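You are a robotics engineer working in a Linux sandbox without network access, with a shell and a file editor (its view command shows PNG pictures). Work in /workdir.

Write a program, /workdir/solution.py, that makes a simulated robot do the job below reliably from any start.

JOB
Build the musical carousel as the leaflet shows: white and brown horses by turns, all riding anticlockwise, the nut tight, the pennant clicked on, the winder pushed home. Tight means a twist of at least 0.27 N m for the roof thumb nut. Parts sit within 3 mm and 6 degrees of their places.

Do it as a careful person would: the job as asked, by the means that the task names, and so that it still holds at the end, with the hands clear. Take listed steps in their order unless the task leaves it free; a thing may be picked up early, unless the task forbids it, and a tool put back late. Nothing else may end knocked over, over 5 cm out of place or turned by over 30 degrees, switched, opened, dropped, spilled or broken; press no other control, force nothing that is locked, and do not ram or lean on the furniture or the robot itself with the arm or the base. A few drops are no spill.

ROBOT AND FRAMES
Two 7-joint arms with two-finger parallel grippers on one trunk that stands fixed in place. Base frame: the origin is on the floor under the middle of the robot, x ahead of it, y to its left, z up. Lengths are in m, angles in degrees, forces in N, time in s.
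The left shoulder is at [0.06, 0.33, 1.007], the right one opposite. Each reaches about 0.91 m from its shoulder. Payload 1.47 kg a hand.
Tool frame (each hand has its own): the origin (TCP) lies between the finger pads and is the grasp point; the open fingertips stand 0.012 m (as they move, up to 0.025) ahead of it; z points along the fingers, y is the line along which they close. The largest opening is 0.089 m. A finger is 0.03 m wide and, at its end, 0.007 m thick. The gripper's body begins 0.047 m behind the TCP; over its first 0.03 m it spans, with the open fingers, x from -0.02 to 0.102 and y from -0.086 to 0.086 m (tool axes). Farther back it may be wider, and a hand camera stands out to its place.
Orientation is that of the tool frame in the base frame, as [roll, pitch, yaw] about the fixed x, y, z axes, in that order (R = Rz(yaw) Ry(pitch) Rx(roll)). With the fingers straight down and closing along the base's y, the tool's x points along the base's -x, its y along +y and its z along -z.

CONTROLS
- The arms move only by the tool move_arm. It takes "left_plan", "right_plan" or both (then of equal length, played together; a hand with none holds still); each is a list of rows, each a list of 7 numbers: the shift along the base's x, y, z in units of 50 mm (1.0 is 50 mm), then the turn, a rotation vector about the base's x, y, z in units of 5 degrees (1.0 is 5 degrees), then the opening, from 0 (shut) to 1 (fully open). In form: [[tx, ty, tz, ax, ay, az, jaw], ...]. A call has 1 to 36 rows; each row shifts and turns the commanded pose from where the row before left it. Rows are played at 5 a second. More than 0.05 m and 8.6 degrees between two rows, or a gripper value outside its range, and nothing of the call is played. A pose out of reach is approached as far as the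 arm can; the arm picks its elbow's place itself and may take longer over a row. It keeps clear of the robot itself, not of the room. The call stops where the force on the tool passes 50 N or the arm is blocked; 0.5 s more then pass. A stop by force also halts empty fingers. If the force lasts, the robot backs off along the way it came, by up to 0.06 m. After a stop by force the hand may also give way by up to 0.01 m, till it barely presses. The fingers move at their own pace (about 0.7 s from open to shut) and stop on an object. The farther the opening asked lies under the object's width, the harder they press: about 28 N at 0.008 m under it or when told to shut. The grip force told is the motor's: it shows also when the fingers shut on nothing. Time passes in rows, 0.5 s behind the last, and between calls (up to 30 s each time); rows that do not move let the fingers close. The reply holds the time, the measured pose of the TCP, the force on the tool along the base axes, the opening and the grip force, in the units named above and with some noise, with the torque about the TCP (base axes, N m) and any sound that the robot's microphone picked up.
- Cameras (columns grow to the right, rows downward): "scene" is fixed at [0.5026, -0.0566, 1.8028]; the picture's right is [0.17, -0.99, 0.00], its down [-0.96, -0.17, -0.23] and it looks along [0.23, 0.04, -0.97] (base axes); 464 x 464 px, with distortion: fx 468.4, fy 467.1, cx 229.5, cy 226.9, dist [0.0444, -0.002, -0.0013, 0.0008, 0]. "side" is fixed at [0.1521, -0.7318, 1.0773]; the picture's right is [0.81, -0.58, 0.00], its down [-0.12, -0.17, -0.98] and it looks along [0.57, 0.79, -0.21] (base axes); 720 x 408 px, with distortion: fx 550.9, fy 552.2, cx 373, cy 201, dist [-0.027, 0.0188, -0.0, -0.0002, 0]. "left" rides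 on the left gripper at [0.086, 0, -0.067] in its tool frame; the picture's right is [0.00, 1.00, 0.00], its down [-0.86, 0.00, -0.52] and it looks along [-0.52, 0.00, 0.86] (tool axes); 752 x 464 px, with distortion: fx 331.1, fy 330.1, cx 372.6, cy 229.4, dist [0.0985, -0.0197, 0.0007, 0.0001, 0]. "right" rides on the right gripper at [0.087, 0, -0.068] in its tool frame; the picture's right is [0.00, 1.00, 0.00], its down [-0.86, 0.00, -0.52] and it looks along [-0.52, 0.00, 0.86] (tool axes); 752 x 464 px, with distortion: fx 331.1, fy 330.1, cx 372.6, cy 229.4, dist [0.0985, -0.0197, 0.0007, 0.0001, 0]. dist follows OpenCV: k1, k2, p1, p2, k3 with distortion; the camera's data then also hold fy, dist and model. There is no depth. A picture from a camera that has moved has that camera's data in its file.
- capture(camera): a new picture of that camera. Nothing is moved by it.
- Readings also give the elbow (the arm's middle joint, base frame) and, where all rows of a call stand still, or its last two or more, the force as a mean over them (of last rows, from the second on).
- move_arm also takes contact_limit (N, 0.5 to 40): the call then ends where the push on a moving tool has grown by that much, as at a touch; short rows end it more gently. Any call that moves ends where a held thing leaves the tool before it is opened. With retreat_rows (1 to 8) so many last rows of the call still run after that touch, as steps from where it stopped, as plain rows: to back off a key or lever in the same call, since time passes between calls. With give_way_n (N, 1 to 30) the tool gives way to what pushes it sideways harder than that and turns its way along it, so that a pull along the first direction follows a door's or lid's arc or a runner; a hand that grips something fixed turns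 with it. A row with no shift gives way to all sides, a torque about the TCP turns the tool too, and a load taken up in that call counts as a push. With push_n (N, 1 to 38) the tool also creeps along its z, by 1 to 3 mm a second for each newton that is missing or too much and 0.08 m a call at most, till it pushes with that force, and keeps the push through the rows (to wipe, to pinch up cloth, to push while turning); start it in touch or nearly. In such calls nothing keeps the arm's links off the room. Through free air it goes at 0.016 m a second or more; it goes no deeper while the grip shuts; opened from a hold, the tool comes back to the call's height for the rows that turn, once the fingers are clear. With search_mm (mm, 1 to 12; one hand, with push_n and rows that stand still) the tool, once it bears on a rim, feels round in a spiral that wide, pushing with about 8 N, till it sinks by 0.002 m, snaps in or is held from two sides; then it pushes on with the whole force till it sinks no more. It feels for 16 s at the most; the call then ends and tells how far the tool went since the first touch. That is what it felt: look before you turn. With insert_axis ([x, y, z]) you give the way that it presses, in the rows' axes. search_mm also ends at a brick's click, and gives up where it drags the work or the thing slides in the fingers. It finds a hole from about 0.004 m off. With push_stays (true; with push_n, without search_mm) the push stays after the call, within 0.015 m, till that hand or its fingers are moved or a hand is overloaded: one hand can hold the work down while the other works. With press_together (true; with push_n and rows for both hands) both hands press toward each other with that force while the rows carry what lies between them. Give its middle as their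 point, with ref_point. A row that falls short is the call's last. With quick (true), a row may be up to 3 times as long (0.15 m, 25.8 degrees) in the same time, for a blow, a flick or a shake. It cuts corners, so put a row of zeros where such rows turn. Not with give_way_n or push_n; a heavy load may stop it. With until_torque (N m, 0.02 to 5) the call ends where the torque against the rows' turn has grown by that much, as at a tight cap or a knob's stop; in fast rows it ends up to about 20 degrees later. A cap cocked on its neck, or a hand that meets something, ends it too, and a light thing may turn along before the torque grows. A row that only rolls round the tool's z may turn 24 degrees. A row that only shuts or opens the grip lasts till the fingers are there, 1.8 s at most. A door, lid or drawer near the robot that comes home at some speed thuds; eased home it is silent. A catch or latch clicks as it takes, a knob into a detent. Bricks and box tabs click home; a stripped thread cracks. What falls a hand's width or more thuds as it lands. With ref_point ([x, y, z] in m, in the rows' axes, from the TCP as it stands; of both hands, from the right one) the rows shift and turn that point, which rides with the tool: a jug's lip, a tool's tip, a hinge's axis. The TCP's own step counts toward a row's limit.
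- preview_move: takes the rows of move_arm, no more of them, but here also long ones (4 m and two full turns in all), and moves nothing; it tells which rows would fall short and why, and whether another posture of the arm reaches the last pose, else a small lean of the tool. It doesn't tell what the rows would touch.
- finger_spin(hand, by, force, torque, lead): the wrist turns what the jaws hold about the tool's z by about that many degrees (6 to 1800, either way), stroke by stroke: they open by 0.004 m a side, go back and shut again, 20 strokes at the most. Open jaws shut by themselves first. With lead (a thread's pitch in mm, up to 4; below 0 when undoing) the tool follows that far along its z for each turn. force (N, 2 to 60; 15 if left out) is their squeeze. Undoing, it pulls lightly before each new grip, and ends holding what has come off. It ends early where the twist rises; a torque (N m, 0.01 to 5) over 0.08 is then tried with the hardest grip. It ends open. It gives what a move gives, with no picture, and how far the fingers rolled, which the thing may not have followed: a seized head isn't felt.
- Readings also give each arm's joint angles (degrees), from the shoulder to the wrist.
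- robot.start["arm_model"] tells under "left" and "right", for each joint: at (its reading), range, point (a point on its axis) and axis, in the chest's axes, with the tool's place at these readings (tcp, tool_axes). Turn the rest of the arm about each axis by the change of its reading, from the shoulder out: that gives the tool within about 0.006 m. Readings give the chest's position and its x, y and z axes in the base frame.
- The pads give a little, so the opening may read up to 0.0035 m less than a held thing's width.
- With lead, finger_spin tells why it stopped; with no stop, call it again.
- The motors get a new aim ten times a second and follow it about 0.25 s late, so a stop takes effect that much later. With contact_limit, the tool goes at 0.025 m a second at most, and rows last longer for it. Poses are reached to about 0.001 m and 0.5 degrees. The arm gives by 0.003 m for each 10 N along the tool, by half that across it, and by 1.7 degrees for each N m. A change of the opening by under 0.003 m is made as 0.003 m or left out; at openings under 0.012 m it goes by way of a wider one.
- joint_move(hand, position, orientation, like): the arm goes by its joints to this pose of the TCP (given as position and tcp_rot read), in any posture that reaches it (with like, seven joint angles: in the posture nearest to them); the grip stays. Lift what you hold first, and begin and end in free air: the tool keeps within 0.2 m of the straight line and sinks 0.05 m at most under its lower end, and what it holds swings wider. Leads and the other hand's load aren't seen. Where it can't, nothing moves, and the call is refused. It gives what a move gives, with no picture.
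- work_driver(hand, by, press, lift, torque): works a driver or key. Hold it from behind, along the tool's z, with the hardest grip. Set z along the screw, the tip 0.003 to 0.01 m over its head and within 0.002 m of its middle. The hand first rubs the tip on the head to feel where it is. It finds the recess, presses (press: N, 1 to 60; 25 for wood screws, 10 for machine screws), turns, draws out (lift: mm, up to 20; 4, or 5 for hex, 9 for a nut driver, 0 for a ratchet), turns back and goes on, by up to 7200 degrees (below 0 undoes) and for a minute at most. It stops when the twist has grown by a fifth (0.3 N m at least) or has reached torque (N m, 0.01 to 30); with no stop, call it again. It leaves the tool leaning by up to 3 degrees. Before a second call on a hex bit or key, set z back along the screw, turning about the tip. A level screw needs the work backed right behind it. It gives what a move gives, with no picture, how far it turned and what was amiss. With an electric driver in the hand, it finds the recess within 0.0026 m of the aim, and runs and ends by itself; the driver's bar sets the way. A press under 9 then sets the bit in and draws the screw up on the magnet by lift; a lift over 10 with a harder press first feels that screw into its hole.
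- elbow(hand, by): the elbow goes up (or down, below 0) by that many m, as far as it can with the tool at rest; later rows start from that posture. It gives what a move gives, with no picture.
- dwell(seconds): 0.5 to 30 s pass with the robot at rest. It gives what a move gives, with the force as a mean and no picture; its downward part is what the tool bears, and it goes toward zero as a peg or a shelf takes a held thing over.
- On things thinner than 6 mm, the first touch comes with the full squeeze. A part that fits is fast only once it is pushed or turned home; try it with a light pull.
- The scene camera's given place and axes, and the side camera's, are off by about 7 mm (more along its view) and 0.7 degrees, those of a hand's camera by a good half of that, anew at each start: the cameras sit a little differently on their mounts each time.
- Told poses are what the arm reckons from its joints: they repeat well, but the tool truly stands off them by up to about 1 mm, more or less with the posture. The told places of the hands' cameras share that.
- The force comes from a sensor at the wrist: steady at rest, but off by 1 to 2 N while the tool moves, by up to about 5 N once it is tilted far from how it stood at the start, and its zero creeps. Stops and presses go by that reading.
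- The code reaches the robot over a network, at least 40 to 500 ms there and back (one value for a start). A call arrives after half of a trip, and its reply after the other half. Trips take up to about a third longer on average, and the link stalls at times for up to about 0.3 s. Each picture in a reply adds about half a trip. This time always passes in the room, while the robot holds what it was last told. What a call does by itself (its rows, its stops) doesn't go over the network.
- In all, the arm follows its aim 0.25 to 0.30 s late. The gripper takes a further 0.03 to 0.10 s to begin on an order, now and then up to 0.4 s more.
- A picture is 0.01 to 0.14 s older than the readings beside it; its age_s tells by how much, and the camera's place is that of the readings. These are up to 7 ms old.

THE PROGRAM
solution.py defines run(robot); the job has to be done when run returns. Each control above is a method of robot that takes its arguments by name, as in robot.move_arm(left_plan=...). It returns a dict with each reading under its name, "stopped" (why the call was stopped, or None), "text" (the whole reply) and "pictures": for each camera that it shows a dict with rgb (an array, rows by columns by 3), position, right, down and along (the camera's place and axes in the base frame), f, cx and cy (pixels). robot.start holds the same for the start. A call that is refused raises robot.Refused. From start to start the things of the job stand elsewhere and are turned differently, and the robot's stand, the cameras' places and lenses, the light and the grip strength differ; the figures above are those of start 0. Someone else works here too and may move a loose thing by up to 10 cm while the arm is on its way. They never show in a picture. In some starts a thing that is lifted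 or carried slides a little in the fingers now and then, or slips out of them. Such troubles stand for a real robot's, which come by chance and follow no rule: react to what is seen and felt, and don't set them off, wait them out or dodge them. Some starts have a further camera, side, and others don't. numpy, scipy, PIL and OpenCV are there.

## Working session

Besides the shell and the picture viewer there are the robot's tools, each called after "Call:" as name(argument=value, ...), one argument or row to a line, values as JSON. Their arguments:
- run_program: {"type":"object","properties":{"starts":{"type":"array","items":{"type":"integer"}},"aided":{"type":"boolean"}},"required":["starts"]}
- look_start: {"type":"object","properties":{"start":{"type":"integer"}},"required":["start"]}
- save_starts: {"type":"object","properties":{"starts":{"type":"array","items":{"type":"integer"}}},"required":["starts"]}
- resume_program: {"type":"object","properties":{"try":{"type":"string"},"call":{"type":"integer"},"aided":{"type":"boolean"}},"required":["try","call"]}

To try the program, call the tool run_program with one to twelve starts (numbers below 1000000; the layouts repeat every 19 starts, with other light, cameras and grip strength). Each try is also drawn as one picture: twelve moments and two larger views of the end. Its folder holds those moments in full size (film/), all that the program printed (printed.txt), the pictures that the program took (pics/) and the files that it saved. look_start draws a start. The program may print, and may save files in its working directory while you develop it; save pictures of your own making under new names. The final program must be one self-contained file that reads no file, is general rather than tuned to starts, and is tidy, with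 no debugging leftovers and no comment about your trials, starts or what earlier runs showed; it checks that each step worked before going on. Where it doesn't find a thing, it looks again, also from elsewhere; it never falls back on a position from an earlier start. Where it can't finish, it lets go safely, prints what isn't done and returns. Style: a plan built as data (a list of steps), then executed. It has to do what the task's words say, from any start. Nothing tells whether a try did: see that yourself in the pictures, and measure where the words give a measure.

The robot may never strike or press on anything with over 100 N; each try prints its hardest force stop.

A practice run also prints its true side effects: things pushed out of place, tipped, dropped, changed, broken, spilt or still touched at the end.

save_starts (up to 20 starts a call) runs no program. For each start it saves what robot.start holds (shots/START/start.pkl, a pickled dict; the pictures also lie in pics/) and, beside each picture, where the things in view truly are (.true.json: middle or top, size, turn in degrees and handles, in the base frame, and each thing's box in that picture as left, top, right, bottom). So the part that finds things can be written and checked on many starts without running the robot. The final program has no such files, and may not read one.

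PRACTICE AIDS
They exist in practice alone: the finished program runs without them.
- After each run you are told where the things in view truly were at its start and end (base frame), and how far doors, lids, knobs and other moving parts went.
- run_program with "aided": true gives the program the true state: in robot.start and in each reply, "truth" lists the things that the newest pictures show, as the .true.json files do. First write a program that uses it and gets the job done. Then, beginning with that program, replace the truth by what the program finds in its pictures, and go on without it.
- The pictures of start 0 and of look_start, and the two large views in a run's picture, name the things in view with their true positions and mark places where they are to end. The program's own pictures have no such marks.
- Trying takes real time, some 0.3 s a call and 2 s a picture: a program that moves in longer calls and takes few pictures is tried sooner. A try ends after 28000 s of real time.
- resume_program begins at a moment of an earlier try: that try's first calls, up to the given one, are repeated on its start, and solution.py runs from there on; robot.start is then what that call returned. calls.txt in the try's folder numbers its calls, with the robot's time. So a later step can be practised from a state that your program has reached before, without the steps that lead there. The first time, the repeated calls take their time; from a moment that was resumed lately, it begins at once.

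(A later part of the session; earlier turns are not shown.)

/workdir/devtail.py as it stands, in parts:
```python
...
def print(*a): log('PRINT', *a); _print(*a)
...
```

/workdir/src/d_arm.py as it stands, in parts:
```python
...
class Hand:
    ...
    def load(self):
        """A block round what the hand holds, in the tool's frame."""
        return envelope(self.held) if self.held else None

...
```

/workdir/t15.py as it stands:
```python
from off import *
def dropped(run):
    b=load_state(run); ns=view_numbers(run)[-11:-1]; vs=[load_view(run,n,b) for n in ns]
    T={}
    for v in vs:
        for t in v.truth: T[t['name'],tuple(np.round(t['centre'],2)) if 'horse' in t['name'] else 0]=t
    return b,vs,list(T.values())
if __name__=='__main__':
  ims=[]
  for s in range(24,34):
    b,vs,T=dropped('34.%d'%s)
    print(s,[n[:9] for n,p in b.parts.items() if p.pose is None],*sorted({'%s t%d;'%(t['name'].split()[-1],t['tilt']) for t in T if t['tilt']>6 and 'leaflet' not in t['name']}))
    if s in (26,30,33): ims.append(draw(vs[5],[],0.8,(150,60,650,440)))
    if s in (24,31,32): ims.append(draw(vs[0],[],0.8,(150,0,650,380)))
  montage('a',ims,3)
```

```bash
cd /workdir && ls runs | tail -20 && ls runs/055_start148 | head -20 && cat runs/055_start148/printed.txt && head -5 runs/055_start148/calls.txt && wc -l runs/055_start148/calls.txt && cat pics_pos.py sheet.py
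```

```text
051_start146
051_start147
052_start142
053_start142
054_start142
055_start148
055_start149
055_start150
055_start151
055_start152
055_start153
055_start154
055_start155
055_start156
055_start157
055_start158
055_start159
056_start153
057_start153
058_start153
calls.txt
film
film.png
pics
printed.txt
solution.py
Once more, since the first white horse sits 0.6 mm and 4.1 degrees off.
Once more, since the second white horse slipped out of the fingers.
Once more, since the second white horse isn't where it was.
Once more, since no hand can get at the second white horse as it lies.
Once more, since no hand can get at the second white horse as it lies.
Once more, since no hand can get at the second white horse as it lies.
Once more, since no hand can get at the second white horse as it lies.
Stopped, since no hand can get at the second white horse as it lies.
Not done: mount the second white horse, straighten the first brown horse, straighten the second brown horse, straighten the first white horse, straighten the second white horse, set in the column, set in the roof, screw on the nut, tighten the nut, set in the pennant, click on the pennant, push home the winder, level the winder.
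1 4.5 s joint_move
2 8.9 s joint_move
3 8.9 s capture
4 14.8 s move_arm
5 14.8 s capture
475 runs/055_start148/calls.txt
"""pics_pos.py RUN.START FROM TO: the calls of a try, with pictures (number, camera, place)."""
import sys,glob,json,re,numpy as np
r,s=sys.argv[1].split('.'); d=glob.glob('runs/%03d_start%s'%(int(r),s))[0]
calls=[l.split() for l in open(d+'/calls.txt')]
js=sorted(glob.glob(d+'/pics/*.json'),key=lambda f:int(f.split('/')[-1].split('_')[0])); js=[j for j in js if '/000_' not in j]
caps=[c for c in calls if c[-1]=='capture']
lo,hi=int(sys.argv[2]),int(sys.argv[3])
out=[]
for c in calls:
    n=int(c[0])
    if lo<=n<=hi:
        t=''
        if c[-1]=='capture':
            k=caps.index(c)
            if k<len(js):
                j=json.load(open(js[k])); t=js[k].split('/')[-1][:-5]+'(%.2f %.2f %.2f)'%tuple(j['position'])
        out.append('%s@%.0f%s'%(c[0],float(c[1]),' '+t if t else ''))
print(' | '.join(out))
import sys,glob
from PIL import Image
r,s=sys.argv[1].split('.'); d=glob.glob('runs/%03d_start%s'%(int(r),s))[0]
ims=[Image.open(f'{d}/pics/{n}.png').convert('RGB') for n in sys.argv[3:]]
W,H=ims[0].size; S=Image.new('RGB',(W*2,H*((len(ims)+1)//2)))
for i,im in enumerate(ims): S.paste(im,((i%2)*W,(i//2)*H))
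S.save(sys.argv[2])
```

```bash
cd /workdir && python pics_pos.py 55.148 330 420; ls runs/055_start148/film; ls runs/055_start148/pics | tail -5
```

```text
330@868 | 331@868 375_left(0.60 0.05 0.97) | 332@877 | 333@878 | 334@878 378_left(0.60 0.25 1.01) | 335@886 | 336@886 380_left(0.69 0.22 1.06) | 337@890 | 338@894 | 339@894 383_right(0.71 -0.13 0.99) | 340@898 | 341@898 385_right(0.58 -0.07 0.98) | 342@906 | 343@907 | 344@907 388_right(0.59 -0.27 1.01) | 345@915 | 346@915 391_right(0.68 -0.24 1.05) | 347@919 | 348@950 | 349@951 | 350@960 | 351@964 | 352@964 398_left(0.55 -0.14 0.95) | 353@964 399_right(0.70 -0.33 0.93) | 354@968 | 355@970 | 356@978 | 357@981 | 358@987 | 359@987 405_left(0.67 0.10 0.99) | 360@990 | 361@990 407_left(0.54 0.13 0.98) | 362@998 | 363@998 409_left(0.69 0.27 1.01) | 364@1002 | 365@1002 411_left(0.53 0.24 0.92) | 366@1007 | 367@1008 413_left(0.71 0.19 1.05) | 368@1011 | 369@1017 | 370@1017 417_right(0.66 -0.11 0.99) | 371@1021 | 372@1021 419_right(0.52 -0.15 0.98) | 373@1029 | 374@1029 421_right(0.68 -0.29 1.01) | 375@1032 | 376@1032 423_right(0.53 -0.26 0.92) | 377@1038 | 378@1038 425_right(0.70 -0.21 1.06) | 379@1042 | 380@1073 | 381@1074 | 382@1082 | 383@1082 431_left(0.55 -0.14 0.95) | 384@1083 432_right(0.54 -0.55 1.10) | 385@1087 | 386@1088 | 387@1096 | 388@1099 | 389@1104 | 390@1104 438_left(0.67 0.10 0.99) | 391@1108 | 392@1108 440_left(0.54 0.13 0.98) | 393@1116 | 394@1116 442_left(0.69 0.27 1.01) | 395@1120 | 396@1120 444_left(0.53 0.24 0.92) | 397@1125 | 398@1125 446_left(0.71 0.19 1.06) | 399@1129 | 400@1135 | 401@1135 450_right(0.66 -0.12 0.99) | 402@1138 | 403@1138 452_right(0.52 -0.15 0.98) | 404@1147 | 405@1147 454_right(0.68 -0.29 1.01) | 406@1150 | 407@1150 456_right(0.53 -0.26 0.92) | 408@1156 | 409@1156 458_right(0.70 -0.21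 1.05) | 410@1160 | 411@1191 | 412@1192 | 413@1200 | 414@1204 | 415@1204 465_left(0.55 -0.14 0.95) | 416@1204 466_right(0.70 -0.32 0.93) | 417@1208 | 418@1209 | 419@1218 | 420@1221
00_0s.png
01_44s.png
02_111s.png
03_151s.png
04_217s.png
05_313s.png
06_437s.png
07_642s.png
08_915s.png
09_1073s.png
10_1263s.png
11_1434s.png
520_right.png
522_right.json
522_right.png
524_right.json
524_right.png
```

View /workdir/runs/055_start148/film.png

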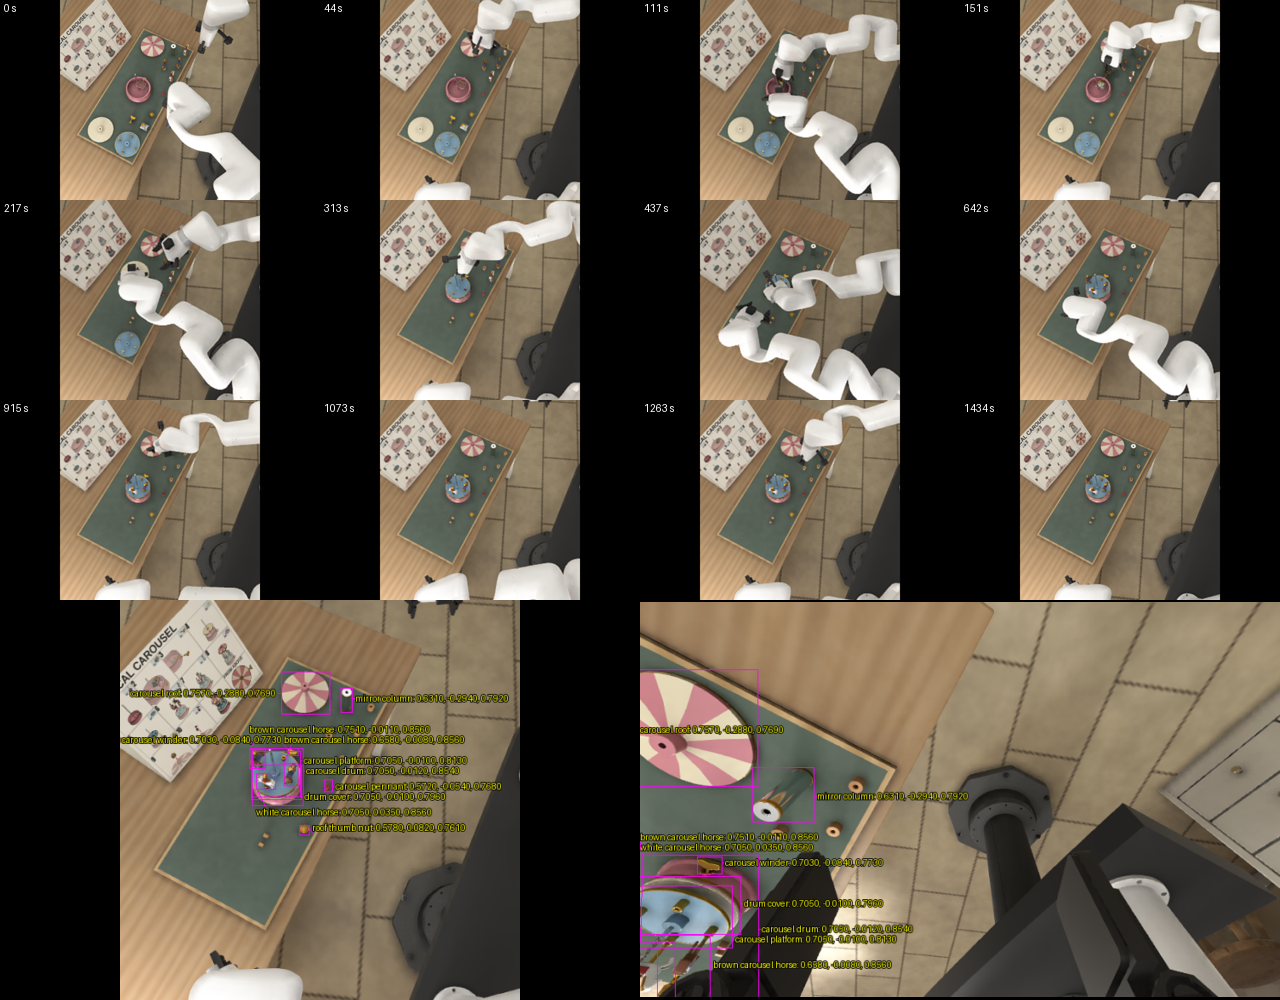

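```bash
cd /workdir && python pics_pos.py 55.148 215 280
```

```text
215@468 | 216@469 | 217@474 | 218@474 252_right(0.60 0.10 0.88) | 219@474 253_left(0.71 0.27 0.86) | 220@476 | 221@476 255_right(0.61 0.10 0.88) | 222@476 256_left(0.71 0.27 0.86) | 223@478 | 224@479 | 225@481 | 226@481 260_left(0.71 0.27 0.86) | 227@482 261_right(0.57 0.12 0.92) | 228@489 | 229@498 | 230@500 | 231@500 266_right(0.60 -0.19 1.00) | 232@502 | 233@504 | 234@505 | 235@506 | 236@507 | 237@509 | 238@509 | 239@510 | 240@514 | 241@517 | 242@526 | 243@529 | 244@530 280_left(0.55 -0.14 0.96) | 245@530 281_right(0.70 -0.33 0.93) | 246@534 | 247@535 | 248@543 | 249@547 | 250@552 | 251@552 288_left(0.67 0.10 0.99) | 252@556 | 253@556 290_left(0.54 0.13 0.97) | 254@564 | 255@564 292_left(0.69 0.27 1.00) | 256@567 | 257@568 294_left(0.53 0.24 0.92) | 258@573 | 259@573 296_left(0.71 0.19 1.05) | 260@577 | 261@583 | 262@583 300_right(0.66 -0.11 0.99) | 263@586 | 264@586 302_right(0.52 -0.15 0.97) | 265@595 | 266@595 304_right(0.68 -0.29 1.01) | 267@598 | 268@598 306_right(0.53 -0.26 0.92) | 269@604 | 270@604 308_right(0.70 -0.21 1.06) | 271@608 | 272@642 | 273@642 312_left(0.73 0.11 0.99) | 274@645 | 275@645 314_left(0.59 0.05 0.98) | 276@654 | 277@655 | 278@655 317_left(0.60 0.25 1.01) | 279@662 | 280@663 319_left(0.69 0.22 1.05)
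```

```bash
cd /workdir && python sheet.py 55.148 v/s148.png 266_right 281_right 304_right 306_right && sed -n 229,243p runs/055_start148/calls.txt
```

```text
229 497.9 s move_arm
230 499.9 s move_arm
231 500.0 s capture
232 501.6 s move_arm
233 503.8 s move_arm
234 504.8 s move_arm
235 505.8 s move_arm
236 507.1 s move_arm
237 508.6 s move_arm
238 509.1 s move_arm
239 510.4 s move_arm
240 513.5 s move_arm
241 517.4 s move_arm
242 525.6 s move_arm
243 529.4 s move_arm
```

View /workdir/v/s148.png

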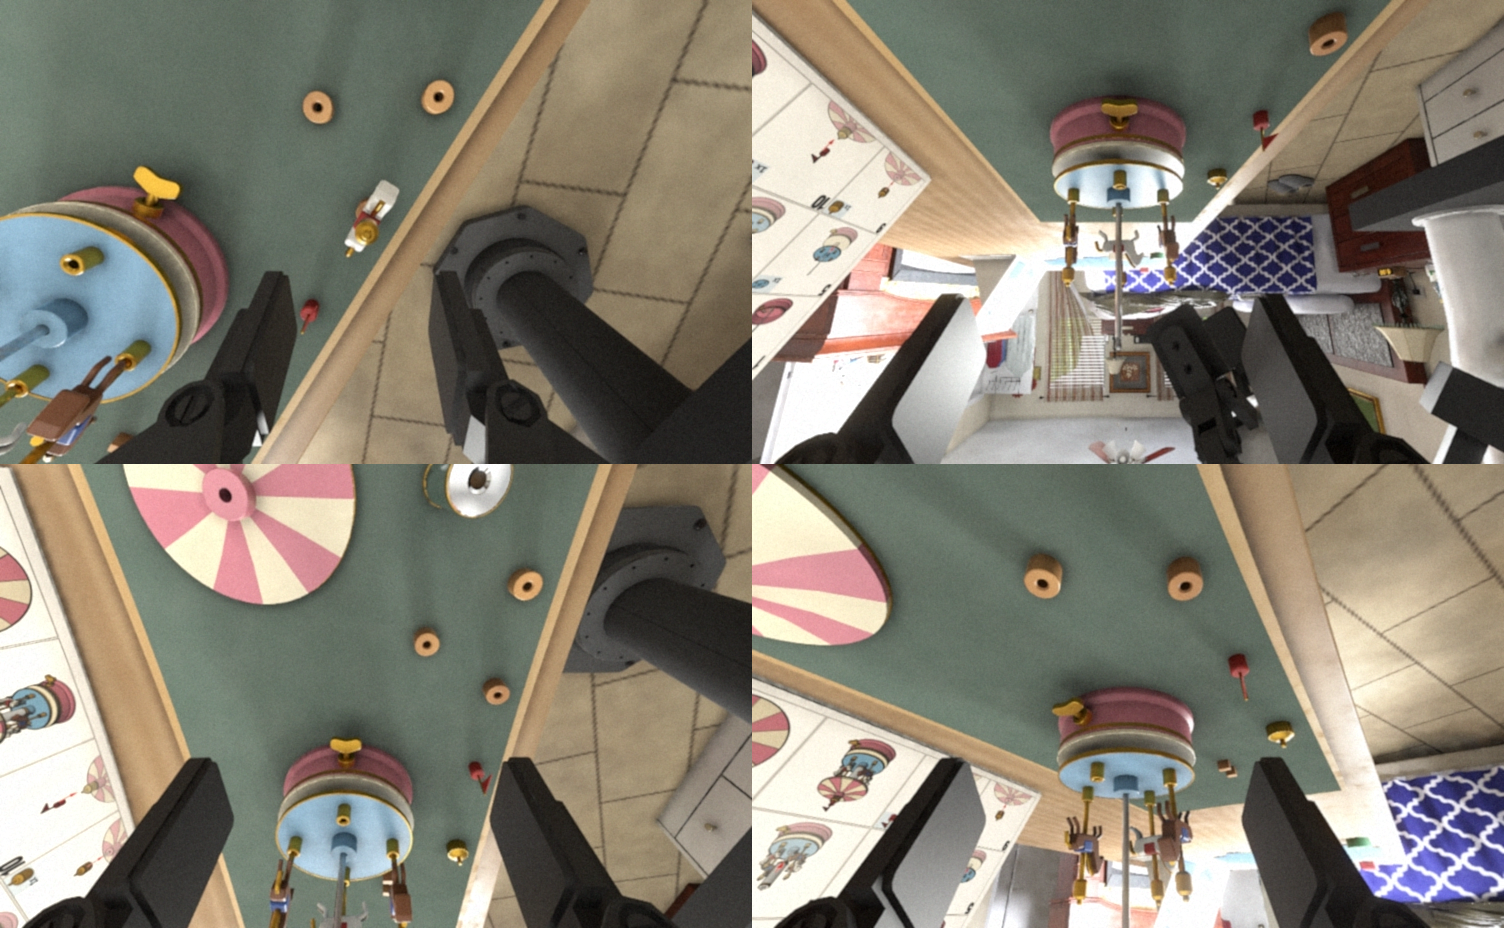

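```bash
cd /workdir && cut -c1-230 runs/058_start153/log.txt | head -70; cat devtail.py | head -80
```

```text
 #710 move_ l n23 t2285 p[667.8 183.9 909.3] r[-180. -9.8 -90.1] F[1.5 -0.1 -1.7] M[1.47 -0.17 -1.51] T[-0.04 0.19 -0.05] w88.7 g0 q[144 -59 -104 81 -49 77 -52]
 #711 capture left
 #712 move_ l n13 t2289 p[619.8 179.3 917.9] r[-179.8 4.9 -159.8] F[0.9 0. -1.5] M[0.86 -0.21 -1.47] T[0. 0.09 0.01] w88.7 g0 q[138 -57 -95 95 -62 81 -109]
 #713 capture left
 #714 move_ l n35 t2298 p[689.1 202.5 940.5] r[-179.9 0.3 89.9] F[1.3 -0.1 -1.7] M[1.38 -0.02 -1.51] T[0.01 0.16 0. ] w88.7 g0 q[164 -44 -134 69 -30 78 117]
 #715 capture left
 #716 move_ l n10 t2302 p[596.2 170.9 892.1] r[179.9 25.3 124.9] F[1.4 -0.1 -1.6] M[1.42 -0.13 -1.53] T[-0.05 0.11 -0.04] w88.7 g0 q[134 -23 -120 123 -4 27 138]
 #717 capture left
 #718 move_ l n22 t2309 p[652.2 192.8 960.7] r[-179.9 -22.1 15.4] F[1.6 -0.5 -1.3] M[1.66 -0.55 -1.38] T[0.09 0.13 0.08] w88.7 g0 q[142 -28 -116 104 -49 53 62]
 #719 capture left
 #720 move_ l n14 t2313 p[499.3 479.7 1031.2] r[179.8 0.1 59.6] F[1.2 -0.5 -1.9] M[1.13 0.08 -1.53] T[0.06 0.16 0.01] w88.7 g0 q[ 90 8 -113 110 8 74 34]
 #721 move_ r n23 t2319 p[666.1 -175.2 910.6] r[-179.9 -10. 89.8] F[-0.5 -0.9 0.3] M[-0.44 -0.78 0.28] T[0.15 -0.08 -0.05] w88.7 g0 q[144 -63 -99 80 -54 80 -49]
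 #722 capture right
 #723 move_ r n13 t2324 p[617.2 -171.9 914.9] r[179.8 5. 160.2] F[-0.5 -0.7 0.4] M[-0.56 -0.75 0.45] T[0.14 -0.06 -0.01] w88.7 g0 q[139 -61 -92 95 -66 84 -107]
 #724 capture right
 #725 move_ r n35 t2332 p[687.1 -194.2 938.4] r[-179.9 0. -89.9] F[-0.5 -0.7 0.5] M[-0.41 -0.75 0.48] T[0.12 -0.07 -0.03] w88.7 g0 q[161 -47 -128 69 -36 80 120]
 #726 capture right
 #727 move_ r n10 t2337 p[595.6 -161.9 891.7] r[-180. 25.1 -125. ] F[-0.6 -1.1 0.4] M[-0.6 -0.77 0.7 ] T[0.16 -0.06 -0.03] w88.7 g0 q[129 -29 -113 122 -19 28 149]
 #728 capture right
 #729 move_ r n22 t2343 p[652.2 -183.2 959.8] r[-180. -22.4 -15. ] F[-0.6 -0.9 0.5] M[-0.73 -0.76 0.63] T[0.16 -0.04 0.03] w88.7 g0 q[139 -34 -108 103 -57 58 66]
 #730 capture right
 #731 move_ r n14 t2348 p[500.2 -479.7 1031. ] r[-179.9 0.1 -60.2] F[-0.5 -0.7 0.5] M[-0.88 -0.93 0.45] T[0.12 -0.08 -0.03] w88.7 g0 q[75 -30 -77 108 -30 81 65]
REFIT [0.88 0.84]
REFIT [0.98 0.94]
REFIT [0.93 0.89]
REFIT [0.9 0.85]
LOCATE column 0.63/88 0.63/88 0.63/88
FOUND column [698.43 -148.25 759.97 | 87.80 -14.21 yaw -99.16]
CHECKPOINT 731 surveyed cpu 13
STEP set down the column right heading 0 tilt 40 [-15.54 0.00 64.85 | 0.00 140.00 yaw 0.00]
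 #732 move_ r n30 t2385 p[680.6 -258.1 816.6] r[179.9 -48.9 80.8] F[-0.4 -1. 0.3] M[-0.34 -1.01 0.2 ] T[0.08 -0.03 -0.06] w49.6 g0 q[119 -93 -95 92 -50 57 -65]
 #733 capture right
TAKE column [-0.01 -0.01 0.00 | -0.01 0.02 yaw 0.00] err [-0.82 0.20 0.50 | 0.03 0.01 yaw 0.00] dru 83/53 roo 83/440 col 2/280 win 90/47 pen 90/42
CHECKPOINT 733 trouble cpu 49
CHECKPOINT 733 trouble cpu 49
PRINT Once more, since the column isn't where it was.
 #734 move_ l n2 t2387 p[499.4 479.6 1031.2] r[179.8 0.1 59.6] F[1.6 -0.8 -1.3] M[1.71 -0.79 -1.24] T[0.11 0.22 0.01] w88.7 g0 q[ 92 8 -114 110 8 74 35]
 #735 move_ r n2 t2389 p[680.3 -257.1 816.8] r[179.9 -48.9 80.8] F[-0.5 -1.1 0.5] M[-0.5 -0.96 0.4 ] T[0.07 -0.05 -0.07] w57.5 g0 q[119 -93 -95 92 -50 57 -65]
 #736 move_ r n30 t2396 p[500.8 -479.9 1030.8] r[179.9 -0.1 -59.7] F[-0.7 -0.8 0.5] M[-0.89 -0.8 0.61] T[0.15 -0.1 -0.02] w57.5 g0 q[75 -30 -78 108 -29 81 64]
 #737 joint r n0 t2399 p[499.8 -480.3 1030. ] r[-180.  0. -60.3] F[-0.5 -0.8 0.5] T[0.14 -0.09 -0.03] w57.5 g0 q[-16 -3 -3 110 0 73 42]
 #738 move_ l n36 t2408 p[651.5 -25.9 947.9] r[-179.9 29.9 -149.3] F[1.1 -0.1 -1.2] M[1.31 -0.25 -1.33] T[0.06 0.05 0.08] w88.7 g0 q[ 60 41 -31 75 -9 57 -108]
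 #739 move_ r n15 t2412 p[664.7 -149.8 946.5] r[-179.7 44.9 -104.8] F[-0.4 -1.2 0.7] M[-0.08 -0.88 0.57] T[0.09 -0.02 -0.05] w88.7 g0 q[-6 24 13 100 50 50 79]
 #740 capture left
 #741 capture right
REFIT [0.31 0.25 0.25 0.25 0.25 0.25 0.25 0.26 0.26 0.25 0.26 0.26 0.25 0.27 0.25 0.25 0.25 0.25 0.25 0.25 0.25 0.25 0.25 0.25]
LEFT column [-1.17 0.86 -2.25 | -1.71 0.80 yaw -0.00] dru 88/342 cov 87/87 pla 87/448 roo 46/12 col 30/298 fwhor 82/263 swhor 67/471 fbhor 89/275 sbhor 81/463 win 78/78 nut 89/57 pen 82/71
 #742 move_ l n2 t2417 p[651.5 -25.7 948. ] r[-179.9 29.9 -149.3] F[1.3 -0.2 -1.1] M[1.3 -0.16 -1.04] T[0.07 0.08 0.08] w88.7 g0 q[ 60 41 -31 75 -9 57 -108]
 #743 move_ r n2 t2418 p[664.7 -150. 946.6] r[-179.7 44.9 -104.7] F[-0.5 -1.2 0.4] M[-0.46 -1.19 0.45] T[0.11 -0.04 -0.05] w88.7 g0 q[-6 24 13 100 50 51 79]
 #744 move_ l n36 t2426 p[499.4 479. 1031.4] r[179.9 0.2 59.4] F[1.6 -0.4 -1.2] M[1.44 0.08 -1.34] T[0.05 0.22 0. ] w88.7 g0 q[57 -10 -71 109 -9 74 48]
 #745 move_ r n15 t2430 p[500.7 -478.6 1031.4] r[-180.  0. -60.1] F[-0.5 -0.6 0.4] M[-0.74 -1.17 0.23] T[0.12 -0.07 -0.03] w88.7 g0 q[-17 -3 -2 109 0 73 42]
 #746 move_ l n23 t2436 p[667.8 185.8 909.7] r[180. -10.2 -89.8] F[0.9 -0.3 -1.3] M[1.49 -0.34 -1.37] T[0.01 0.12 -0.02] w88.7 g0 q[35 36 -34 83 32 68 -96]
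 #747 capture left
 #748 move_ l n13 t2441 p[618. 178.7 915.2] r[-179.9 5.1 -160.2] F[1.2 -0.2 -1. ] M[1.27 -0.19 -1.11] T[0.03 0.14 0.01] w88.7 g0 q[ 42 23 -30 100 10 56 -151]
 #749 capture left
 #750 move_ l n35 t2450 p[687.5 202.4 938. ] r[-180.  0.4 90.2] F[1.2 -0.2 -1.1] M[1.11 -0.22 -1.15] T[0.03 0.16 0. ] w88.7 g0 q[47 53 -64 69 46 84 80]
 #751 capture left
 #752 move_ l n10 t2454 p[596.2 171.9 891.6] r[-179.8 25. 125.2] F[1.5 -0.2 -1.1] M[1.26 -0.03 -1.11] T[-0.02 0.14 -0.04] w88.7 g0 q[78 36 -75 117 70 56 91]
 #753 capture left
 #754 move_ l n22 t2460 p[651.7 193.8 959.6] r[179.9 -22. 14.8] F[1.6 -0.1 -1.3] M[1.61 -0.04 -1.08] T[0.04 0.13 0.05] w88.7 g0 q[76 33 -70 106 30 44 11]
 #755 capture left
 #756 move_ l n14 t2465 p[500.7 480.5 1031.5] r[-179.9 0.1 60. ] F[1.7 -0.1 -1. ] M[1.28 0.24 -0.92] T[0.01 0.23 0. ] w88.7 g0 q[ 73 20 -102 108 20 77 25]
 #757 move_ r n23 t2471 p[667.3 -174.3 909.6] r[179.9 -9.7 89.8] F[-0.6 -1.2 0.2] M[-0.44 -0.72 0.12] T[0.19 -0.1 -0.05] w88.7 g0 q[-4 33 21 84 -2 62 -76]
 #758 capture right
 #759 move_ r n13 t2475 p[618. -170.9 915.1] r[179.8 4.7 160. ] F[-0.4 -0.9 0.2] M[-0.63 -0.79 0.09] T[0.16 -0.06 -0.02] w88.7 g0 q[ -9 24 30 99 -17 58 -132]
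 #760 capture right
 #761 move_ r n35 t2484 p[687.5 -193.6 938.5] r[-179.8 0.1 -89.9] F[-0.7 -0.9 0.1] M[-0.66 -0.9 0.08] T[0.16 -0.11 -0.02] w88.7 g0 q[20 37 -12 71 7 73 98]
 #762 capture right
 #763 move_ r n10 t2488 p[595.2 -162.3 891.1] r[-179.8 24.6 -124.5] F[-0.5 -0.9 0.2] M[-0.51 -0.92 0.32] T[0.15 -0.06 -0.02] w88.7 g0 q[22 12 -8 121 34 32 112]
 #764 capture right
 #765 move_ r n22 t2495 p[650.7 -183.7 961. ] r[-179.9 -21.7 -15.4] F[-0.7 -0.8 0.3] M[-0.77 -0.85 0.38] T[0.14 -0.05 0.03] w88.7 g0 q[21 15 -5 106 -15 42 42]

# ======================================================================= DEV ONLY
import pickle, sys, time, base64, zlib, traceback
np.set_printoptions(precision=2, suppress=True, linewidth=200)
def fmt(T): return '[%.2f %.2f %.2f | %.2f %.2f yaw %.2f]' % (*(T[:3, 3] * 1000), *rotvec(T @ turn(z=-yaw_of(T)))[:2], yaw_of(T))
class Spy:
    def __init__(s, robot, calls=0):
        s.robot, s.start, s.Refused, s.calls, s.truth = robot, dict(robot.start), robot.Refused, calls, {}; s.last = s.start
    def __getattr__(s, name):
        if name.startswith('__'): raise AttributeError(name)
        def call(**k):
            try: r = getattr(s.robot, name)(**k)
            except s.Refused as e:
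                log('   REFUSED', name, e); raise
            s.calls += 1
            if name == 'capture':
                log('  #%d capture %s' % (s.calls, k['camera']))
                if 'truth' in r: s.truth = r['truth']
                return r
            if name == 'preview_move':
                log('  #%d preview %s' % (s.calls, r['text'])); return r
            s.last = r
            hs = [h for h in ('left', 'right') if h + '_plan' in k or k.get('hand') == h] or ['left', 'right']
            opt = {a: (np.round(b, 3).tolist() if not isinstance(b, (str, bool)) else b) for a, b in k.items() if not a.endswith('_plan') and a not in ('like', 'position', 'orientation', 'hand')}
            for h in hs:
                log('  #%d %s %s n%d %s t%.0f p%s r%s F%s%s T%s w%.1f g%.0f q%s%s' % (s.calls, name[:5], h[0], len(k.get(h + '_plan', [])), opt or '', r['time'], np.array(r[h + '_position']) * 1000, np.array(r[h + '_tcp_rot']), np.array(r[h + '_force']),
                    ' M%s' % np.array(r[h + '_mean force']) if h + '_mean force' in r else '', np.array(r[h + '_ft_torque']), r[h + '_width'] * 1000, r[h + '_grip_force'], np.array(r[h + '_joint angles']).round().astype(int), ' STOP ' + str(r['stopped']).split('; the commanded pose now lies')[0].replace('the force on the tool changed by as much as was asked', 'touch') if r['stopped'] else ''))
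            for l in r['text'].split('\n'):
                if not l.startswith(('time', 'left_', 'right_', 'chest', 'truth')) and 'joints allow' not in l and 'stops so far' not in l and l.strip() and l.strip() not in str(r['stopped']): log('       |', l)
            return r
        return call
_LOG = None
def log(*a):
    global _LOG
    if _LOG is None: _LOG = open('log.txt', 'w')
    _LOG.write(' '.join(' '.join(str(x).split()) if isinstance(x, np.ndarray) else str(x) for x in a).replace('[ ', '[').replace('  ', ' ').replace('  ', ' ') + '\n'); _LOG.flush()
_print = print
def print(*a): log('PRINT', *a); _print(*a)
DEV = {}
_view_init = View.__init__
def _vi(self, picture, camera, fingers=(), told=None):
    _view_init(self, picture, camera, fingers, told)
    b = DEV.get('bench'); self.number = DEV['spy'].calls
    if b is None: return
    side = next((h.side for h in b.hands if h.camera is camera), 'scene')
    pic = {k: v for k, v in picture.items() if k != 'rgb'}
    pickle.dump(dict(pic=pic, png=cv2.imencode('.png', np.asarray(picture['rgb'], np.uint8))[1], side=side, state=state_of(b), truth=DEV['spy'].truth), open('view%04d.pkl' % self.number, 'wb'))
View.__init__ = _vi
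_bench_init = Bench.__init__
def _bi(self, robot):
    _bench_init(self, robot); DEV['bench'] = self
    if RESUME: restore(self, RESUME)
Bench.__init__ = _bi
def plain(o): return {k: v for k, v in vars(o).items() if isinstance(v, (np.ndarray, float, int, bool, str, type(None), np.floating, np.bool_)) and k not in ('surface', 'stand', 'period', 'rest', 'held')}
def state_of(b):
    return dict(calls=DEV['spy'].calls, model={k: DEV['spy'].start[k] for k in ('arm_model', 'chest position', 'chest axes')},
                readings={k: v for k, v in DEV['spy'].last.items() if k not in ('pictures', 'truth', 'arm_model')},
                board=b.board.pose, overhead=vars(b.overhead).copy(), parts={n: dict(plain(p), parent=p.parent and getattr(p.parent, 'name', None) or p.parent and p.parent.side) for n, p in b.parts.items()},
                stands=[(s.name, s.solids is HOLDER, s.pose) for s in b.stands], bench=plain(b),
                hands=[dict(camera=vars(h.camera).copy(), plain=plain(h), held=h.held and h.held.name) for h in b.hands])
def restore(b, st):
    b.board.pose = b.leaflet.pose = st['board']; vars(b.overhead).update(st['overhead']); vars(b).update(st['bench'])
    for n, p in st['parts'].items():
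        p = dict(p)
        if 'pose' in p: p['local'] = p.pop('pose')
        vars(b.parts[n]).update(p); b.parts[n].parent = {**b.parts, 'left': b.hands[0], 'right': b.hands[1], None: None}[p.get('parent')]
    b.stands = [Body(n, HOLDER if k else REST, p) for n, k, p in st['stands']]
    for h, d in zip(b.hands, st['hands']):
        vars(h.camera).update(d['camera']); vars(h).update(d['plain']); h.held = d['held'] and b.parts[d['held']]
def checkpoint(tag):
    st = state_of(DEV['bench']); st['tag'] = tag
    pickle.dump(st, open('state%04d.pkl' % st['calls'], 'wb')); log('CHECKPOINT', st['calls'], tag, 'cpu %.0f' % time.process_time())
def begin(robot):
    spy = DEV['spy'] = Spy(robot, RESUME['calls'] if RESUME else 0)
    if RESUME: spy.start = {**RESUME['readings'], **{k: v for k, v in spy.start.items() if v is not None}, **RESUME['model']}; spy.last = spy.start
    return spy
def truth(*words):
    T = DEV['spy'].truth; T = T if isinstance(T, list) else T.get('things', [])
    log('TRUTH', *['%s %s yaw %s tilt %s z%s;' % (x['name'], x['centre'], x['yaw'], x['tilt'], x['foot_top_z']) for x in T if any(w in x['name'] for w in words)])
def guarded(f):
```

```bash
cd /workdir && grep -v '^ *#\|^ *|' runs/058_start153/log.txt | grep -v '^REFIT' | cut -c1-200 | head -60
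```

```text
LOCATE column 0.63/88 0.63/88 0.63/88
FOUND column [698.43 -148.25 759.97 | 87.80 -14.21 yaw -99.16]
CHECKPOINT 731 surveyed cpu 13
STEP set down the column right heading 0 tilt 40 [-15.54 0.00 64.85 | 0.00 140.00 yaw 0.00]
TAKE column [-0.01 -0.01 0.00 | -0.01 0.02 yaw 0.00] err [-0.82 0.20 0.50 | 0.03 0.01 yaw 0.00] dru 83/53 roo 83/440 col 2/280 win 90/47 pen 90/42
CHECKPOINT 733 trouble cpu 49
CHECKPOINT 733 trouble cpu 49
PRINT Once more, since the column isn't where it was.
LEFT column [-1.17 0.86 -2.25 | -1.71 0.80 yaw -0.00] dru 88/342 cov 87/87 pla 87/448 roo 46/12 col 30/298 fwhor 82/263 swhor 67/471 fbhor 89/275 sbhor 81/463 win 78/78 nut 89/57 pen 82/71
LOCATE column 0.66/89 0.66/89 0.66/89
FOUND column [659.96 -289.30 760.22 | -87.95 14.46 yaw 80.70]
STEP set down the column right heading 0 tilt 60 [-16.25 0.00 68.61 | 0.00 120.00 yaw 0.00]
TAKE column [0.34 -0.07 -0.16 | -0.14 -0.35 yaw 0.00] err [-0.72 -0.51 0.22 | 0.04 0.04 yaw 0.02] roo 84/644 col 77/246
CHECKPOINT 780 lined column cpu 103
SIGHT [-9.71 -0.17 1.71 | -0.26 10.42 yaw 0.01] base [0.00 -0.00 0.00 | 0.00 0.00 yaw -0.00] [0.79, 0.84, 0.81, 0.96]
AT [-0.13 -0.07 0.61 | 0.27 -0.54 yaw 0.26]
CHECKPOINT 790 trouble cpu 106
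CHECKPOINT 790 trouble cpu 106
PRINT Once more, since the column didn't stay as it was set down.
LEFT column [0.67 0.15 1.99 | 0.09 1.20 yaw -0.01] dru 83/373 cov 75/95 pla 85/447 roo 39/11 col 36/338 fwhor 62/190 swhor 74/507 fbhor 85/316 sbhor 82/435 win 75/81 nut 82/55 pen 83/72
LOCATE column 0.71/90 0.70/89
FOUND column [611.49 -219.04 760.63 | 89.80 -10.40 yaw -96.61]
STEP set down the column right heading 0 tilt 50 [-17.94 0.00 68.31 | 0.00 130.00 yaw 0.00]
TAKE column [0.47 0.22 -0.25 | -0.34 -0.60 yaw 0.00] err [-0.96 0.35 -0.27 | 0.01 -0.06 yaw -0.07] roo 70/368 col 77/247
CHECKPOINT 835 lined column cpu 166
SIGHT [-0.07 -0.42 0.93 | -0.38 -0.07 yaw 0.00] base [0.00 -0.00 0.00 | 0.00 0.00 yaw -0.00] [0.81, 0.0, 0.88, 0.94]
AT [1.28 1.30 4.08 | 1.00 -0.76 yaw 0.03]
AT [0.60 1.30 4.21 | 1.00 -0.86 yaw 0.03]
AT [0.60 1.30 4.21 | 1.00 -0.86 yaw 0.03]
AT [0.60 1.30 4.21 | 1.00 -0.86 yaw 0.03]
AT [0.50 1.20 4.21 | 1.00 -0.86 yaw 0.03]
AT [0.50 1.20 4.21 | 1.00 -0.86 yaw 0.03]
CHECKPOINT 847 trouble cpu 166
CHECKPOINT 851 trouble cpu 167
PRINT Once more, since the column sticks short of its seat.
LEFT column [0.68 0.57 0.49 | 0.87 1.14 yaw -0.00] dru 85/367 cov 84/92 pla 85/437 roo 45/14 col 34/332 fwhor 57/190 swhor 80/511 fbhor 85/328 sbhor 80/434 win 73/86 nut 80/53 pen 81/74
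LOCATE column 0.71/90 0.68/89
FOUND column [611.76 -228.65 760.60 | 89.76 -10.60 yaw -96.72]
STEP set down the column right heading 0 tilt 60 [-18.25 0.00 65.14 | 0.00 120.00 yaw 0.00]
TAKE column [0.23 0.12 -0.12 | -0.12 -0.24 yaw -0.00] err [-0.76 0.36 -0.22 | 0.02 -0.06 yaw -0.06] roo 71/361 col 72/237
CHECKPOINT 893 lined column cpu 223
SIGHT [-5.55 -0.93 1.28 | -0.67 6.24 yaw 0.00] base [0.00 -0.00 0.00 | 0.00 0.00 yaw -0.00] [0.86, 0.0, 0.85, 0.94]
AT [-0.31 -0.68 2.58 | -0.09 -0.08 yaw -0.25]
AT [-0.41 -0.55 2.68 | -0.09 -0.08 yaw -0.15]
AT [-0.60 -0.51 2.91 | -0.05 -0.18 yaw -0.15]
AT [-0.60 -0.64 3.01 | -0.05 -0.18 yaw -0.25]
CHECKPOINT 907 trouble cpu 225
CHECKPOINT 907 trouble cpu 225
PRINT Once more, since the column didn't stay as it was set down.
LEFT column [-0.36 -0.95 1.35 | -0.16 1.49 yaw -0.00] dru 86/362 cov 85/91 pla 89/425 roo 50/15 col 35/335 fwhor 76/213 swhor 78/526 fbhor 80/324 sbhor 76/402 win 75/80 nut 81/53 pen 82/72
LOCATE column
LOCATE column 0.74/90 0.36/88
FOUND column [673.82 -251.89 760.91 | 90.16 7.03 yaw -85.54]
STEP set down the column right heading 0 tilt 40 [-16.28 0.00 76.63 | 0.00 140.00 yaw 0.00]
TAKE column [0.62 0.01 0.04 | 0.02 -0.73 yaw 0.00] err [-1.22 0.46 -0.36 | -0.01 -0.06 yaw -0.02] roo 66/569 col 70/275
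CHECKPOINT 970 lined column cpu 303
SIGHT [-0.48 -0.39 0.66 | -0.34 0.36 yaw 0.00] base [0.00 -0.00 0.00 | 0.00 0.00 yaw -0.00] [0.71, 0.0, 0.89, 0.94]
AT [1.39 -1.78 0.20 | 0.77 -0.30 yaw 0.23]
DOWN column [641.94 -280.98 747.27 | -0.30 -0.77 yaw -89.78] dru 88/114 cov 81/26 pla 91/114 roo 64/442 col 76/277 fwhor 83/35 sbhor 66/10
STEP set in the column right heading 180 tilt 40 [5.50 -0.00 96.69 | -0.00 -140.00 yaw 180.00]
```

```bash
cd /workdir && awk '/#82[6-9] |#83[0-9] |#84[0-9] |#85[01] /,/^$/' runs/058_start153/log.txt | head -48 | cut -c1-250
```

```text
 #826 move_ r n14 t2698 p[499.7 -480.8 1030.5] r[-179.7 -0.1 -59.9] F[-0.7 -0.8 0.2] M[-0.72 -1. 0.25] T[0.14 -0.1 -0.02] w88.4 g0 q[-11 -3 -8 110 0 73 41]
REFIT [0.87 0.83]
REFIT [0.98 0.94]
REFIT [0.1 0.06 0.06 0.09 0.07 0.1 0.07 0.06 0.05 0.08 0.1 0.06 0.05 0.1 0.05 0.12 0.07 0.07 0.07 0.07 0.07 0.07 0.07 0.07]
REFIT [0.94 0.91]
REFIT [0.89 0.86]
LOCATE column 0.71/90 0.70/89
FOUND column [611.49 -219.04 760.63 | 89.80 -10.40 yaw -96.61]
STEP set down the column right heading 0 tilt 50 [-17.94 0.00 68.31 | 0.00 130.00 yaw 0.00]
 #827 move_ r n26 t2734 p[597.5 -324.2 823.4] r[-179.8 -40.4 82.8] F[-0.4 -0.9 0.3] M[-0.38 -0.84 0.14] T[0.1 -0.04 -0.06] w50.3 g0 q[-10 29 -4 108 50 61 -129]
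 #828 capture right
TAKE column [0.47 0.22 -0.25 | -0.34 -0.60 yaw 0.00] err [-0.96 0.35 -0.27 | 0.01 -0.06 yaw -0.07] roo 70/368 col 77/247
 #829 move_ r n3 t2736 p[602.4 -308. 805.8] r[-179.9 -40. 84. ] F[-0.4 -0.9 0.3] T[0.09 -0.05 -0.07] w39.4 g0 q[ -9 31 -2 108 50 58 -129]
 #830 move_ r n8 {'contact_limit': 4} t2739 p[604.2 -285.2 778.2] r[-179.9 -40. 83.4] F[-0.5 -0.9 0.3] T[0.1 -0.06 -0.07] w39.1 g0 q[ -8 34 -1 108 53 54 -130]
 #831 move_ r n2 t2740 p[603.1 -285.9 779.5] r[180. -40. 83.4] F[-0.6 -0.8 0.3] T[0.08 -0.07 -0.08] w39.4 g0 q[ -8 33 -1 109 53 54 -130]
 #832 move_ r n2 t2742 p[604.3 -285.6 778.4] r[-179.9 -40. 83.4] F[-0.6 -0.8 0.5] T[0.06 -0.06 -0.08] w39.4 g0 q[ -8 34 -1 108 53 54 -130]
 #833 move_ r n2 t2743 p[604.6 -285.9 778.8] r[179.9 -39.7 83.5] F[-0.3 -0.2 2.2] M[-0.47 -0.57 1.36] T[0.08 -0.06 -0.07] w25.8 g28 q[ -8 34 -1 108 53 54 -130]
 #834 move_ r n4 t2745 p[604.3 -286.4 803.4] r[-180. -39.7 83.4] F[-0.6 -0.8 -0.3] T[0.09 -0.07 -0.09] w25.8 g28 q[ -8 31 -1 109 52 56 -128]
 #835 move_ r n18 t2750 p[642.8 -259. 828.5] r[179.2 50.1 89.6] F[-1.6 1.8 9.4] M[-1.63 1.44 8.96] T[0.08 -0.01 0.11] w25.8 g28 q[44 51 -30 81 -25 73 -58]
CHECKPOINT 835 lined column cpu 166
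 #836 capture right
 #837 capture left
REFIT [0.85 0.81]
SIGHT [-0.07 -0.42 0.93 | -0.38 -0.07 yaw 0.00] base [0.00 -0.00 0.00 | 0.00 0.00 yaw -0.00] [0.81, 0.0, 0.88, 0.94]
 #838 move_ r n3 t2754 p[642.8 -263.7 826.4] r[178.7 50.7 89. ] F[-3.5 0.8 23.1] T[-0.19 0.14 0.08] w25.8 g28 q[44 51 -30 82 -26 72 -57]
 #839 move_ r n2 t2755 p[641.6 -262.1 819.9] r[178.4 50.7 88.9] F[-0.2 0.8 22.7] T[-0.23 -0.05 0.11] w25.2 g28 q[44 52 -30 82 -26 72 -57]
 #840 move_ r n2 t2757 p[641.4 -262. 819.9] r[178.3 50.8 88.7] F[-0.3 0.1 24.3] T[-0.27 -0.06 0.13] w25.2 g28 q[44 52 -30 82 -26 72 -56]
 #841 move_ r n2 t2758 p[641.1 -262.1 819.9] r[178. 50.8 88.5] F[0.4 0.3 25.6] T[-0.29 -0.12 0.14] w25.2 g28 q[44 51 -30 82 -26 72 -56]
 #842 move_ r n6 {'contact_limit': 2.5} t2760 p[640.9 -263. 819.4] r[177.9 50.8 88.4] F[-1. -0.8 -0.2] T[0.12 -0.04 0.11] w25.2 g27 q[44 51 -30 83 -26 72 -56] STOP stopped in row 3 (right hand): touch
AT [1.28 1.30 4.08 | 1.00 -0.76 yaw 0.03]
 #843 move_ r n6 {'contact_limit': 2.5} t2761 p[640.9 -262.2 819.5] r[177.9 50.9 88.4] F[-1. -1.1 0.3] T[0.11 -0.05 0.12] w25.2 g28 q[44 51 -30 82 -26 72 -56] STOP stopped in row 2 (right hand): touch
AT [0.60 1.30 4.21 | 1.00 -0.86 yaw 0.03]
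 #844 move_ r n6 {'contact_limit': 2.5} t2762 p[640.9 -262.2 819.5] r[177.9 50.9 88.4] F[-0.8 -1.1 0.4] T[0.09 -0.03 0.09] w25.2 g28 q[44 51 -29 82 -26 72 -56] STOP stopped in row 3 (right hand): touch
AT [0.60 1.30 4.21 | 1.00 -0.86 yaw 0.03]
 #845 move_ r n6 {'contact_limit': 2.5} t2764 p[640.9 -262.2 819.5] r[177.9 50.9 88.4] F[-0.9 -1.1 0.5] T[0.11 -0.04 0.11] w25.2 g28 q[44 51 -29 82 -26 72 -56] STOP stopped in row 3 (right hand): touch
AT [0.60 1.30 4.21 | 1.00 -0.86 yaw 0.03]
 #846 move_ r n6 {'contact_limit': 2.5} t2765 p[640.8 -262.1 819.5] r[177.9 50.9 88.4] F[-1. -1.2 0.4] T[0.09 -0.04 0.11] w25.2 g28 q[44 51 -29 82 -26 72 -56] STOP stopped in row 2 (right hand): touch
AT [0.50 1.20 4.21 | 1.00 -0.86 yaw 0.03]
 #847 move_ r n6 {'contact_limit': 2.5} t2766 p[640.8 -262.1 819.5] r[177.9 50.9 88.4] F[-0.9 -1.2 0.5] T[0.11 -0.03 0.1 ] w25.2 g28 q[44 51 -29 82 -26 72 -56] STOP stopped in row 3 (right hand): touch
AT [0.50 1.20 4.21 | 1.00 -0.86 yaw 0.03]
CHECKPOINT 847 trouble cpu 166
 #848 move_ r n2 t2768 p[640.8 -262. 821.3] r[177.9 50.9 88.4] F[-0.9 -1. -0.3] T[0.13 -0.05 0.12] w25.2 g28 q[44 51 -29 82 -26 72 -56]
 #849 move_ r n3 {'contact_limit': 4} t2769 p[641.6 -262.4 831.4] r[178. 50.9 88.5] F[-1.1 -0.8 -0.1] T[0.12 -0.05 0.13] w25.2 g28 q[44 50 -29 82 -26 73 -57]
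 #850 move_ r n18 t2774 p[603.4 -285.7 799.8] r[-179.6 -39.8 83.1] F[-0.7 -0.9 -0.1] M[-0.51 -0.78 -0.1 ] T[0.09 -0.07 -0.09] w25.2 g28 q[ -9 31 1 109 51 55 -128]
 #851 move_ r n5 {'contact_limit': 4} t2776 p[603.3 -286. 779.7] r[179.7 -39.9 83.6] F[-0.6 -1.1 -0.2] T[0.12 -0.06 -0.08] w25.2 g28 q[-10 33 1 109 52 53 -130]
CHECKPOINT 851 trouble cpu 167
PRINT Once more, since the column sticks short of its seat.
 #852 move_ l n2 t2778 p[500.4 480.3 1031. ] r[179.7 0.1 60.1] F[1.3 0.5 -1.4] M[1.34 0.4 -1.22] T[-0.09 0.17 0. ] w88.7 g0 q[ 1 -3 -19 110 -1 73 42]
```

```bash
cd /workdir && cat t25.py t14.py; sed -n 1,40p t44.py
```

```text
"""planner-only recovery of parts lying at random: t25.py PART FROM TO"""
from t17 import *
name=sys.argv[1]
for seed in range(int(sys.argv[2]),int(sys.argv[3])):
    rng=np.random.default_rng(seed); ks=[k for k,st in enumerate(PLAN) if name in st.part and st.part not in [s.part for s in PLAN[:k]]]; i=ks[rng.integers(len(ks))]
    D=load_state('38.74',25).parts['drum'].pose; b=built(*D[:2,3],yaw_of(D),i,'38.74',25); p=b.parts[PLAN[i].part]; home=p.pose[:3,3]
    tree=KDTree(np.concatenate([apply(t.pose,t.surface)[:,:2] for t in b.things[1:] if t is not p]))
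    while True:
        lie={'horse':turn(x=90*rng.choice([-1,1])),'column':turn(x=90),'pennant':turn(x=90*rng.choice([-1,1])),'nut':turn(x=rng.choice([0,90,135])),'winder':turn(x=rng.choice([0])),
             'movement':turn(x=rng.choice([0,90,-90]))}.get(name,np.eye(4))
        at=home+rng.uniform(0,1)**2*(D[:3,3]-home)+rng.normal(0,0.045,3); 
        p.pose=shift(at[0],at[1],b.board.pose[2,3])@turn(z=rng.uniform(0,360))@p.resting(lie); p.fallen=True
        if at[0]>0.56 and tree.query(apply(p.pose,p.surface)[:,:2])[0].min()>1*MM: break
    t=time.time(); print(seed,p.name[:8],'(%.0f %.0f dir%.0f t%.0f)'%(*p.middle[:2]/MM,np.degrees(np.arctan2(p.pose[1,2],p.pose[0,2])),tilt_of(p.pose)),*chain(b,PLAN[i]),'%.0fs'%(time.time()-t),sep='|',flush=True)
from off import *
def why(b,step,gs=None,hands=None,held=False):
    part,base=b.named(step.part),b.named(step.base)
    for hand in hands or b.hands:
        pts=b.obstacles(hand,without=[part]+[b.other(hand)]*(not held)); out=[]
        for g in gs or step.grips:
            if not fits(g,part): continue
            seat=step.seats(part,base)[0][1]; take,leave=part.pose@g.tool,base.pose@seat@g.tool; s=''
            st=[(take,g.wide),(take@BACK_OFF,g.wide),(leave,g.loose),(base.pose@step.before(seat)@g.tool,g.width),(leave@BACK_OFF,g.loose)]
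            if step.wheel: st.append((base.pose@turn(z=step.wheel)@seat@g.tool,g.loose))
            for pose,op in st:
                j=hand.chain.posture(pose); s+=' J' if j is None else ' H' if underside(pose,op)<0.7494 else ' %d/%d'%(100*strain(j),1000*hand.clearance(pose,op,pts,j))
            if s.count('J')<3: out.append('%.0f,%.0f:%s'%(heading_of(g.tool),180-tilt_of(g.tool),s))
        print(hand.side,'; '.join(out))
def put(h,pose,width):
    h.told=pose; h.error=np.eye(4); h.width=h.opening=width; h.reply=dict(h.reply); h.reply[h.side+'_joint angles']=h.chain.posture(pose)
def built(x,y,yaw,upto,run='32.3',call=25):
    b=load_state(run,call); d=b.parts['drum']; d.pose=shift(x,y,d.pose[2,3])@turn(z=yaw)
    for st in PLAN[:upto]:
        p=b.parts[st.part]; p.parent,p.local=b.parts[st.base],st.seat
        if st.wheel>0: p.parent.local=p.parent.local@turn(z=st.wheel); p.parent.wheeled=90
    for h in b.hands: put(h,h.rest,WIDEST)
    return b
if __name__=='__main__':
  for x,y,yaw in ((0.71,0,-90),(0.70,0.018,-92),(0.72,0.03,-88),(0.70,-0.02,-93),(0.715,-0.02,-90),(0.725,0,-95)):
    b=built(x,y,yaw,11); print('==',x,y,yaw)
    try:
        h,g,seat=choose_grip(b,HOLD_WINDER,b.hands); put(h,b.parts['winder'].pose@g.tool,g.width); h.held=b.parts['winder']; print('hold',h.side,180-tilt_of(g.tool))
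    except Trouble as e: print(e); why(b,HOLD_WINDER); continue

    try:
        h,g,seat=choose_grip(b,PLAN[11],[b.other(h)]); print('->',h.side,heading_of(g.tool))
        h.opening=0.05; r=h.route(b.parts['nut'].pose@g.tool@BACK_OFF,b.obstacles(h),b.edge); print('route',r and len(r))
    except Trouble as e: print(e)
"""lying parts in recorded tours: t44.py NAME"""
from t15 import *
import off
log=lambda *a: None
off.log=log
def cases():
    b=load_state('57.153'); vs=[load_view('57.153',n,b) for n in view_numbers('57.153')]; T=vs[-1].truth
    yield '153a',b,vs[:10],T
    b.parts['column'].pose=None
    yield '153b',b,vs[10:18],T
    b.parts['column'].pose=None
    yield '153c',b,vs[:18],T
    for s in range(24,34): yield (s,*dropped('34.%d'%s))
for tag,b,vs,T in cases():
    for n,p in b.parts.items():
        if p.pose is None and any(w in n for w in sys.argv[1:]):
            t=time.time(); ok=b.locate(p,vs,fallen=True)
            if not ok: print(tag,n,'NONE'); continue
            c=apply(p.pose,(p.surface.min(0)+p.surface.max(0))/2); x=min([x for x in T if x['name'].endswith(n.split()[-1])],key=lambda x:norm(c-x['centre']))
            print(tag,n,'%.0fs'%(time.time()-t),p.fallen,'off',((c-x['centre'])*1000).round(1),'tilt %.0f/%d'%(tilt_of(p.pose),x['tilt']),'agree %.2f'%agreement(best_views(vs,p.middle),p,b.things),flush=True)
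```

```bash
cd /workdir && python - <<'E'
import pickle,cv2,numpy as np
ims=[]
for n in (828,836,781,894):
    try:
        d=pickle.load(open('runs/058_start153/view%04d.pkl'%n,'rb')); ims.append(cv2.imdecode(d['png'],1)[...,::-1]); print(n,d['side'])
    except Exception as e: print(n,e)
cv2.imwrite('v/c58.png',np.vstack([np.hstack(ims[:2]),np.hstack(ims[2:4])]))
E
```

```text
828 right
836 right
781 right
894 right
```

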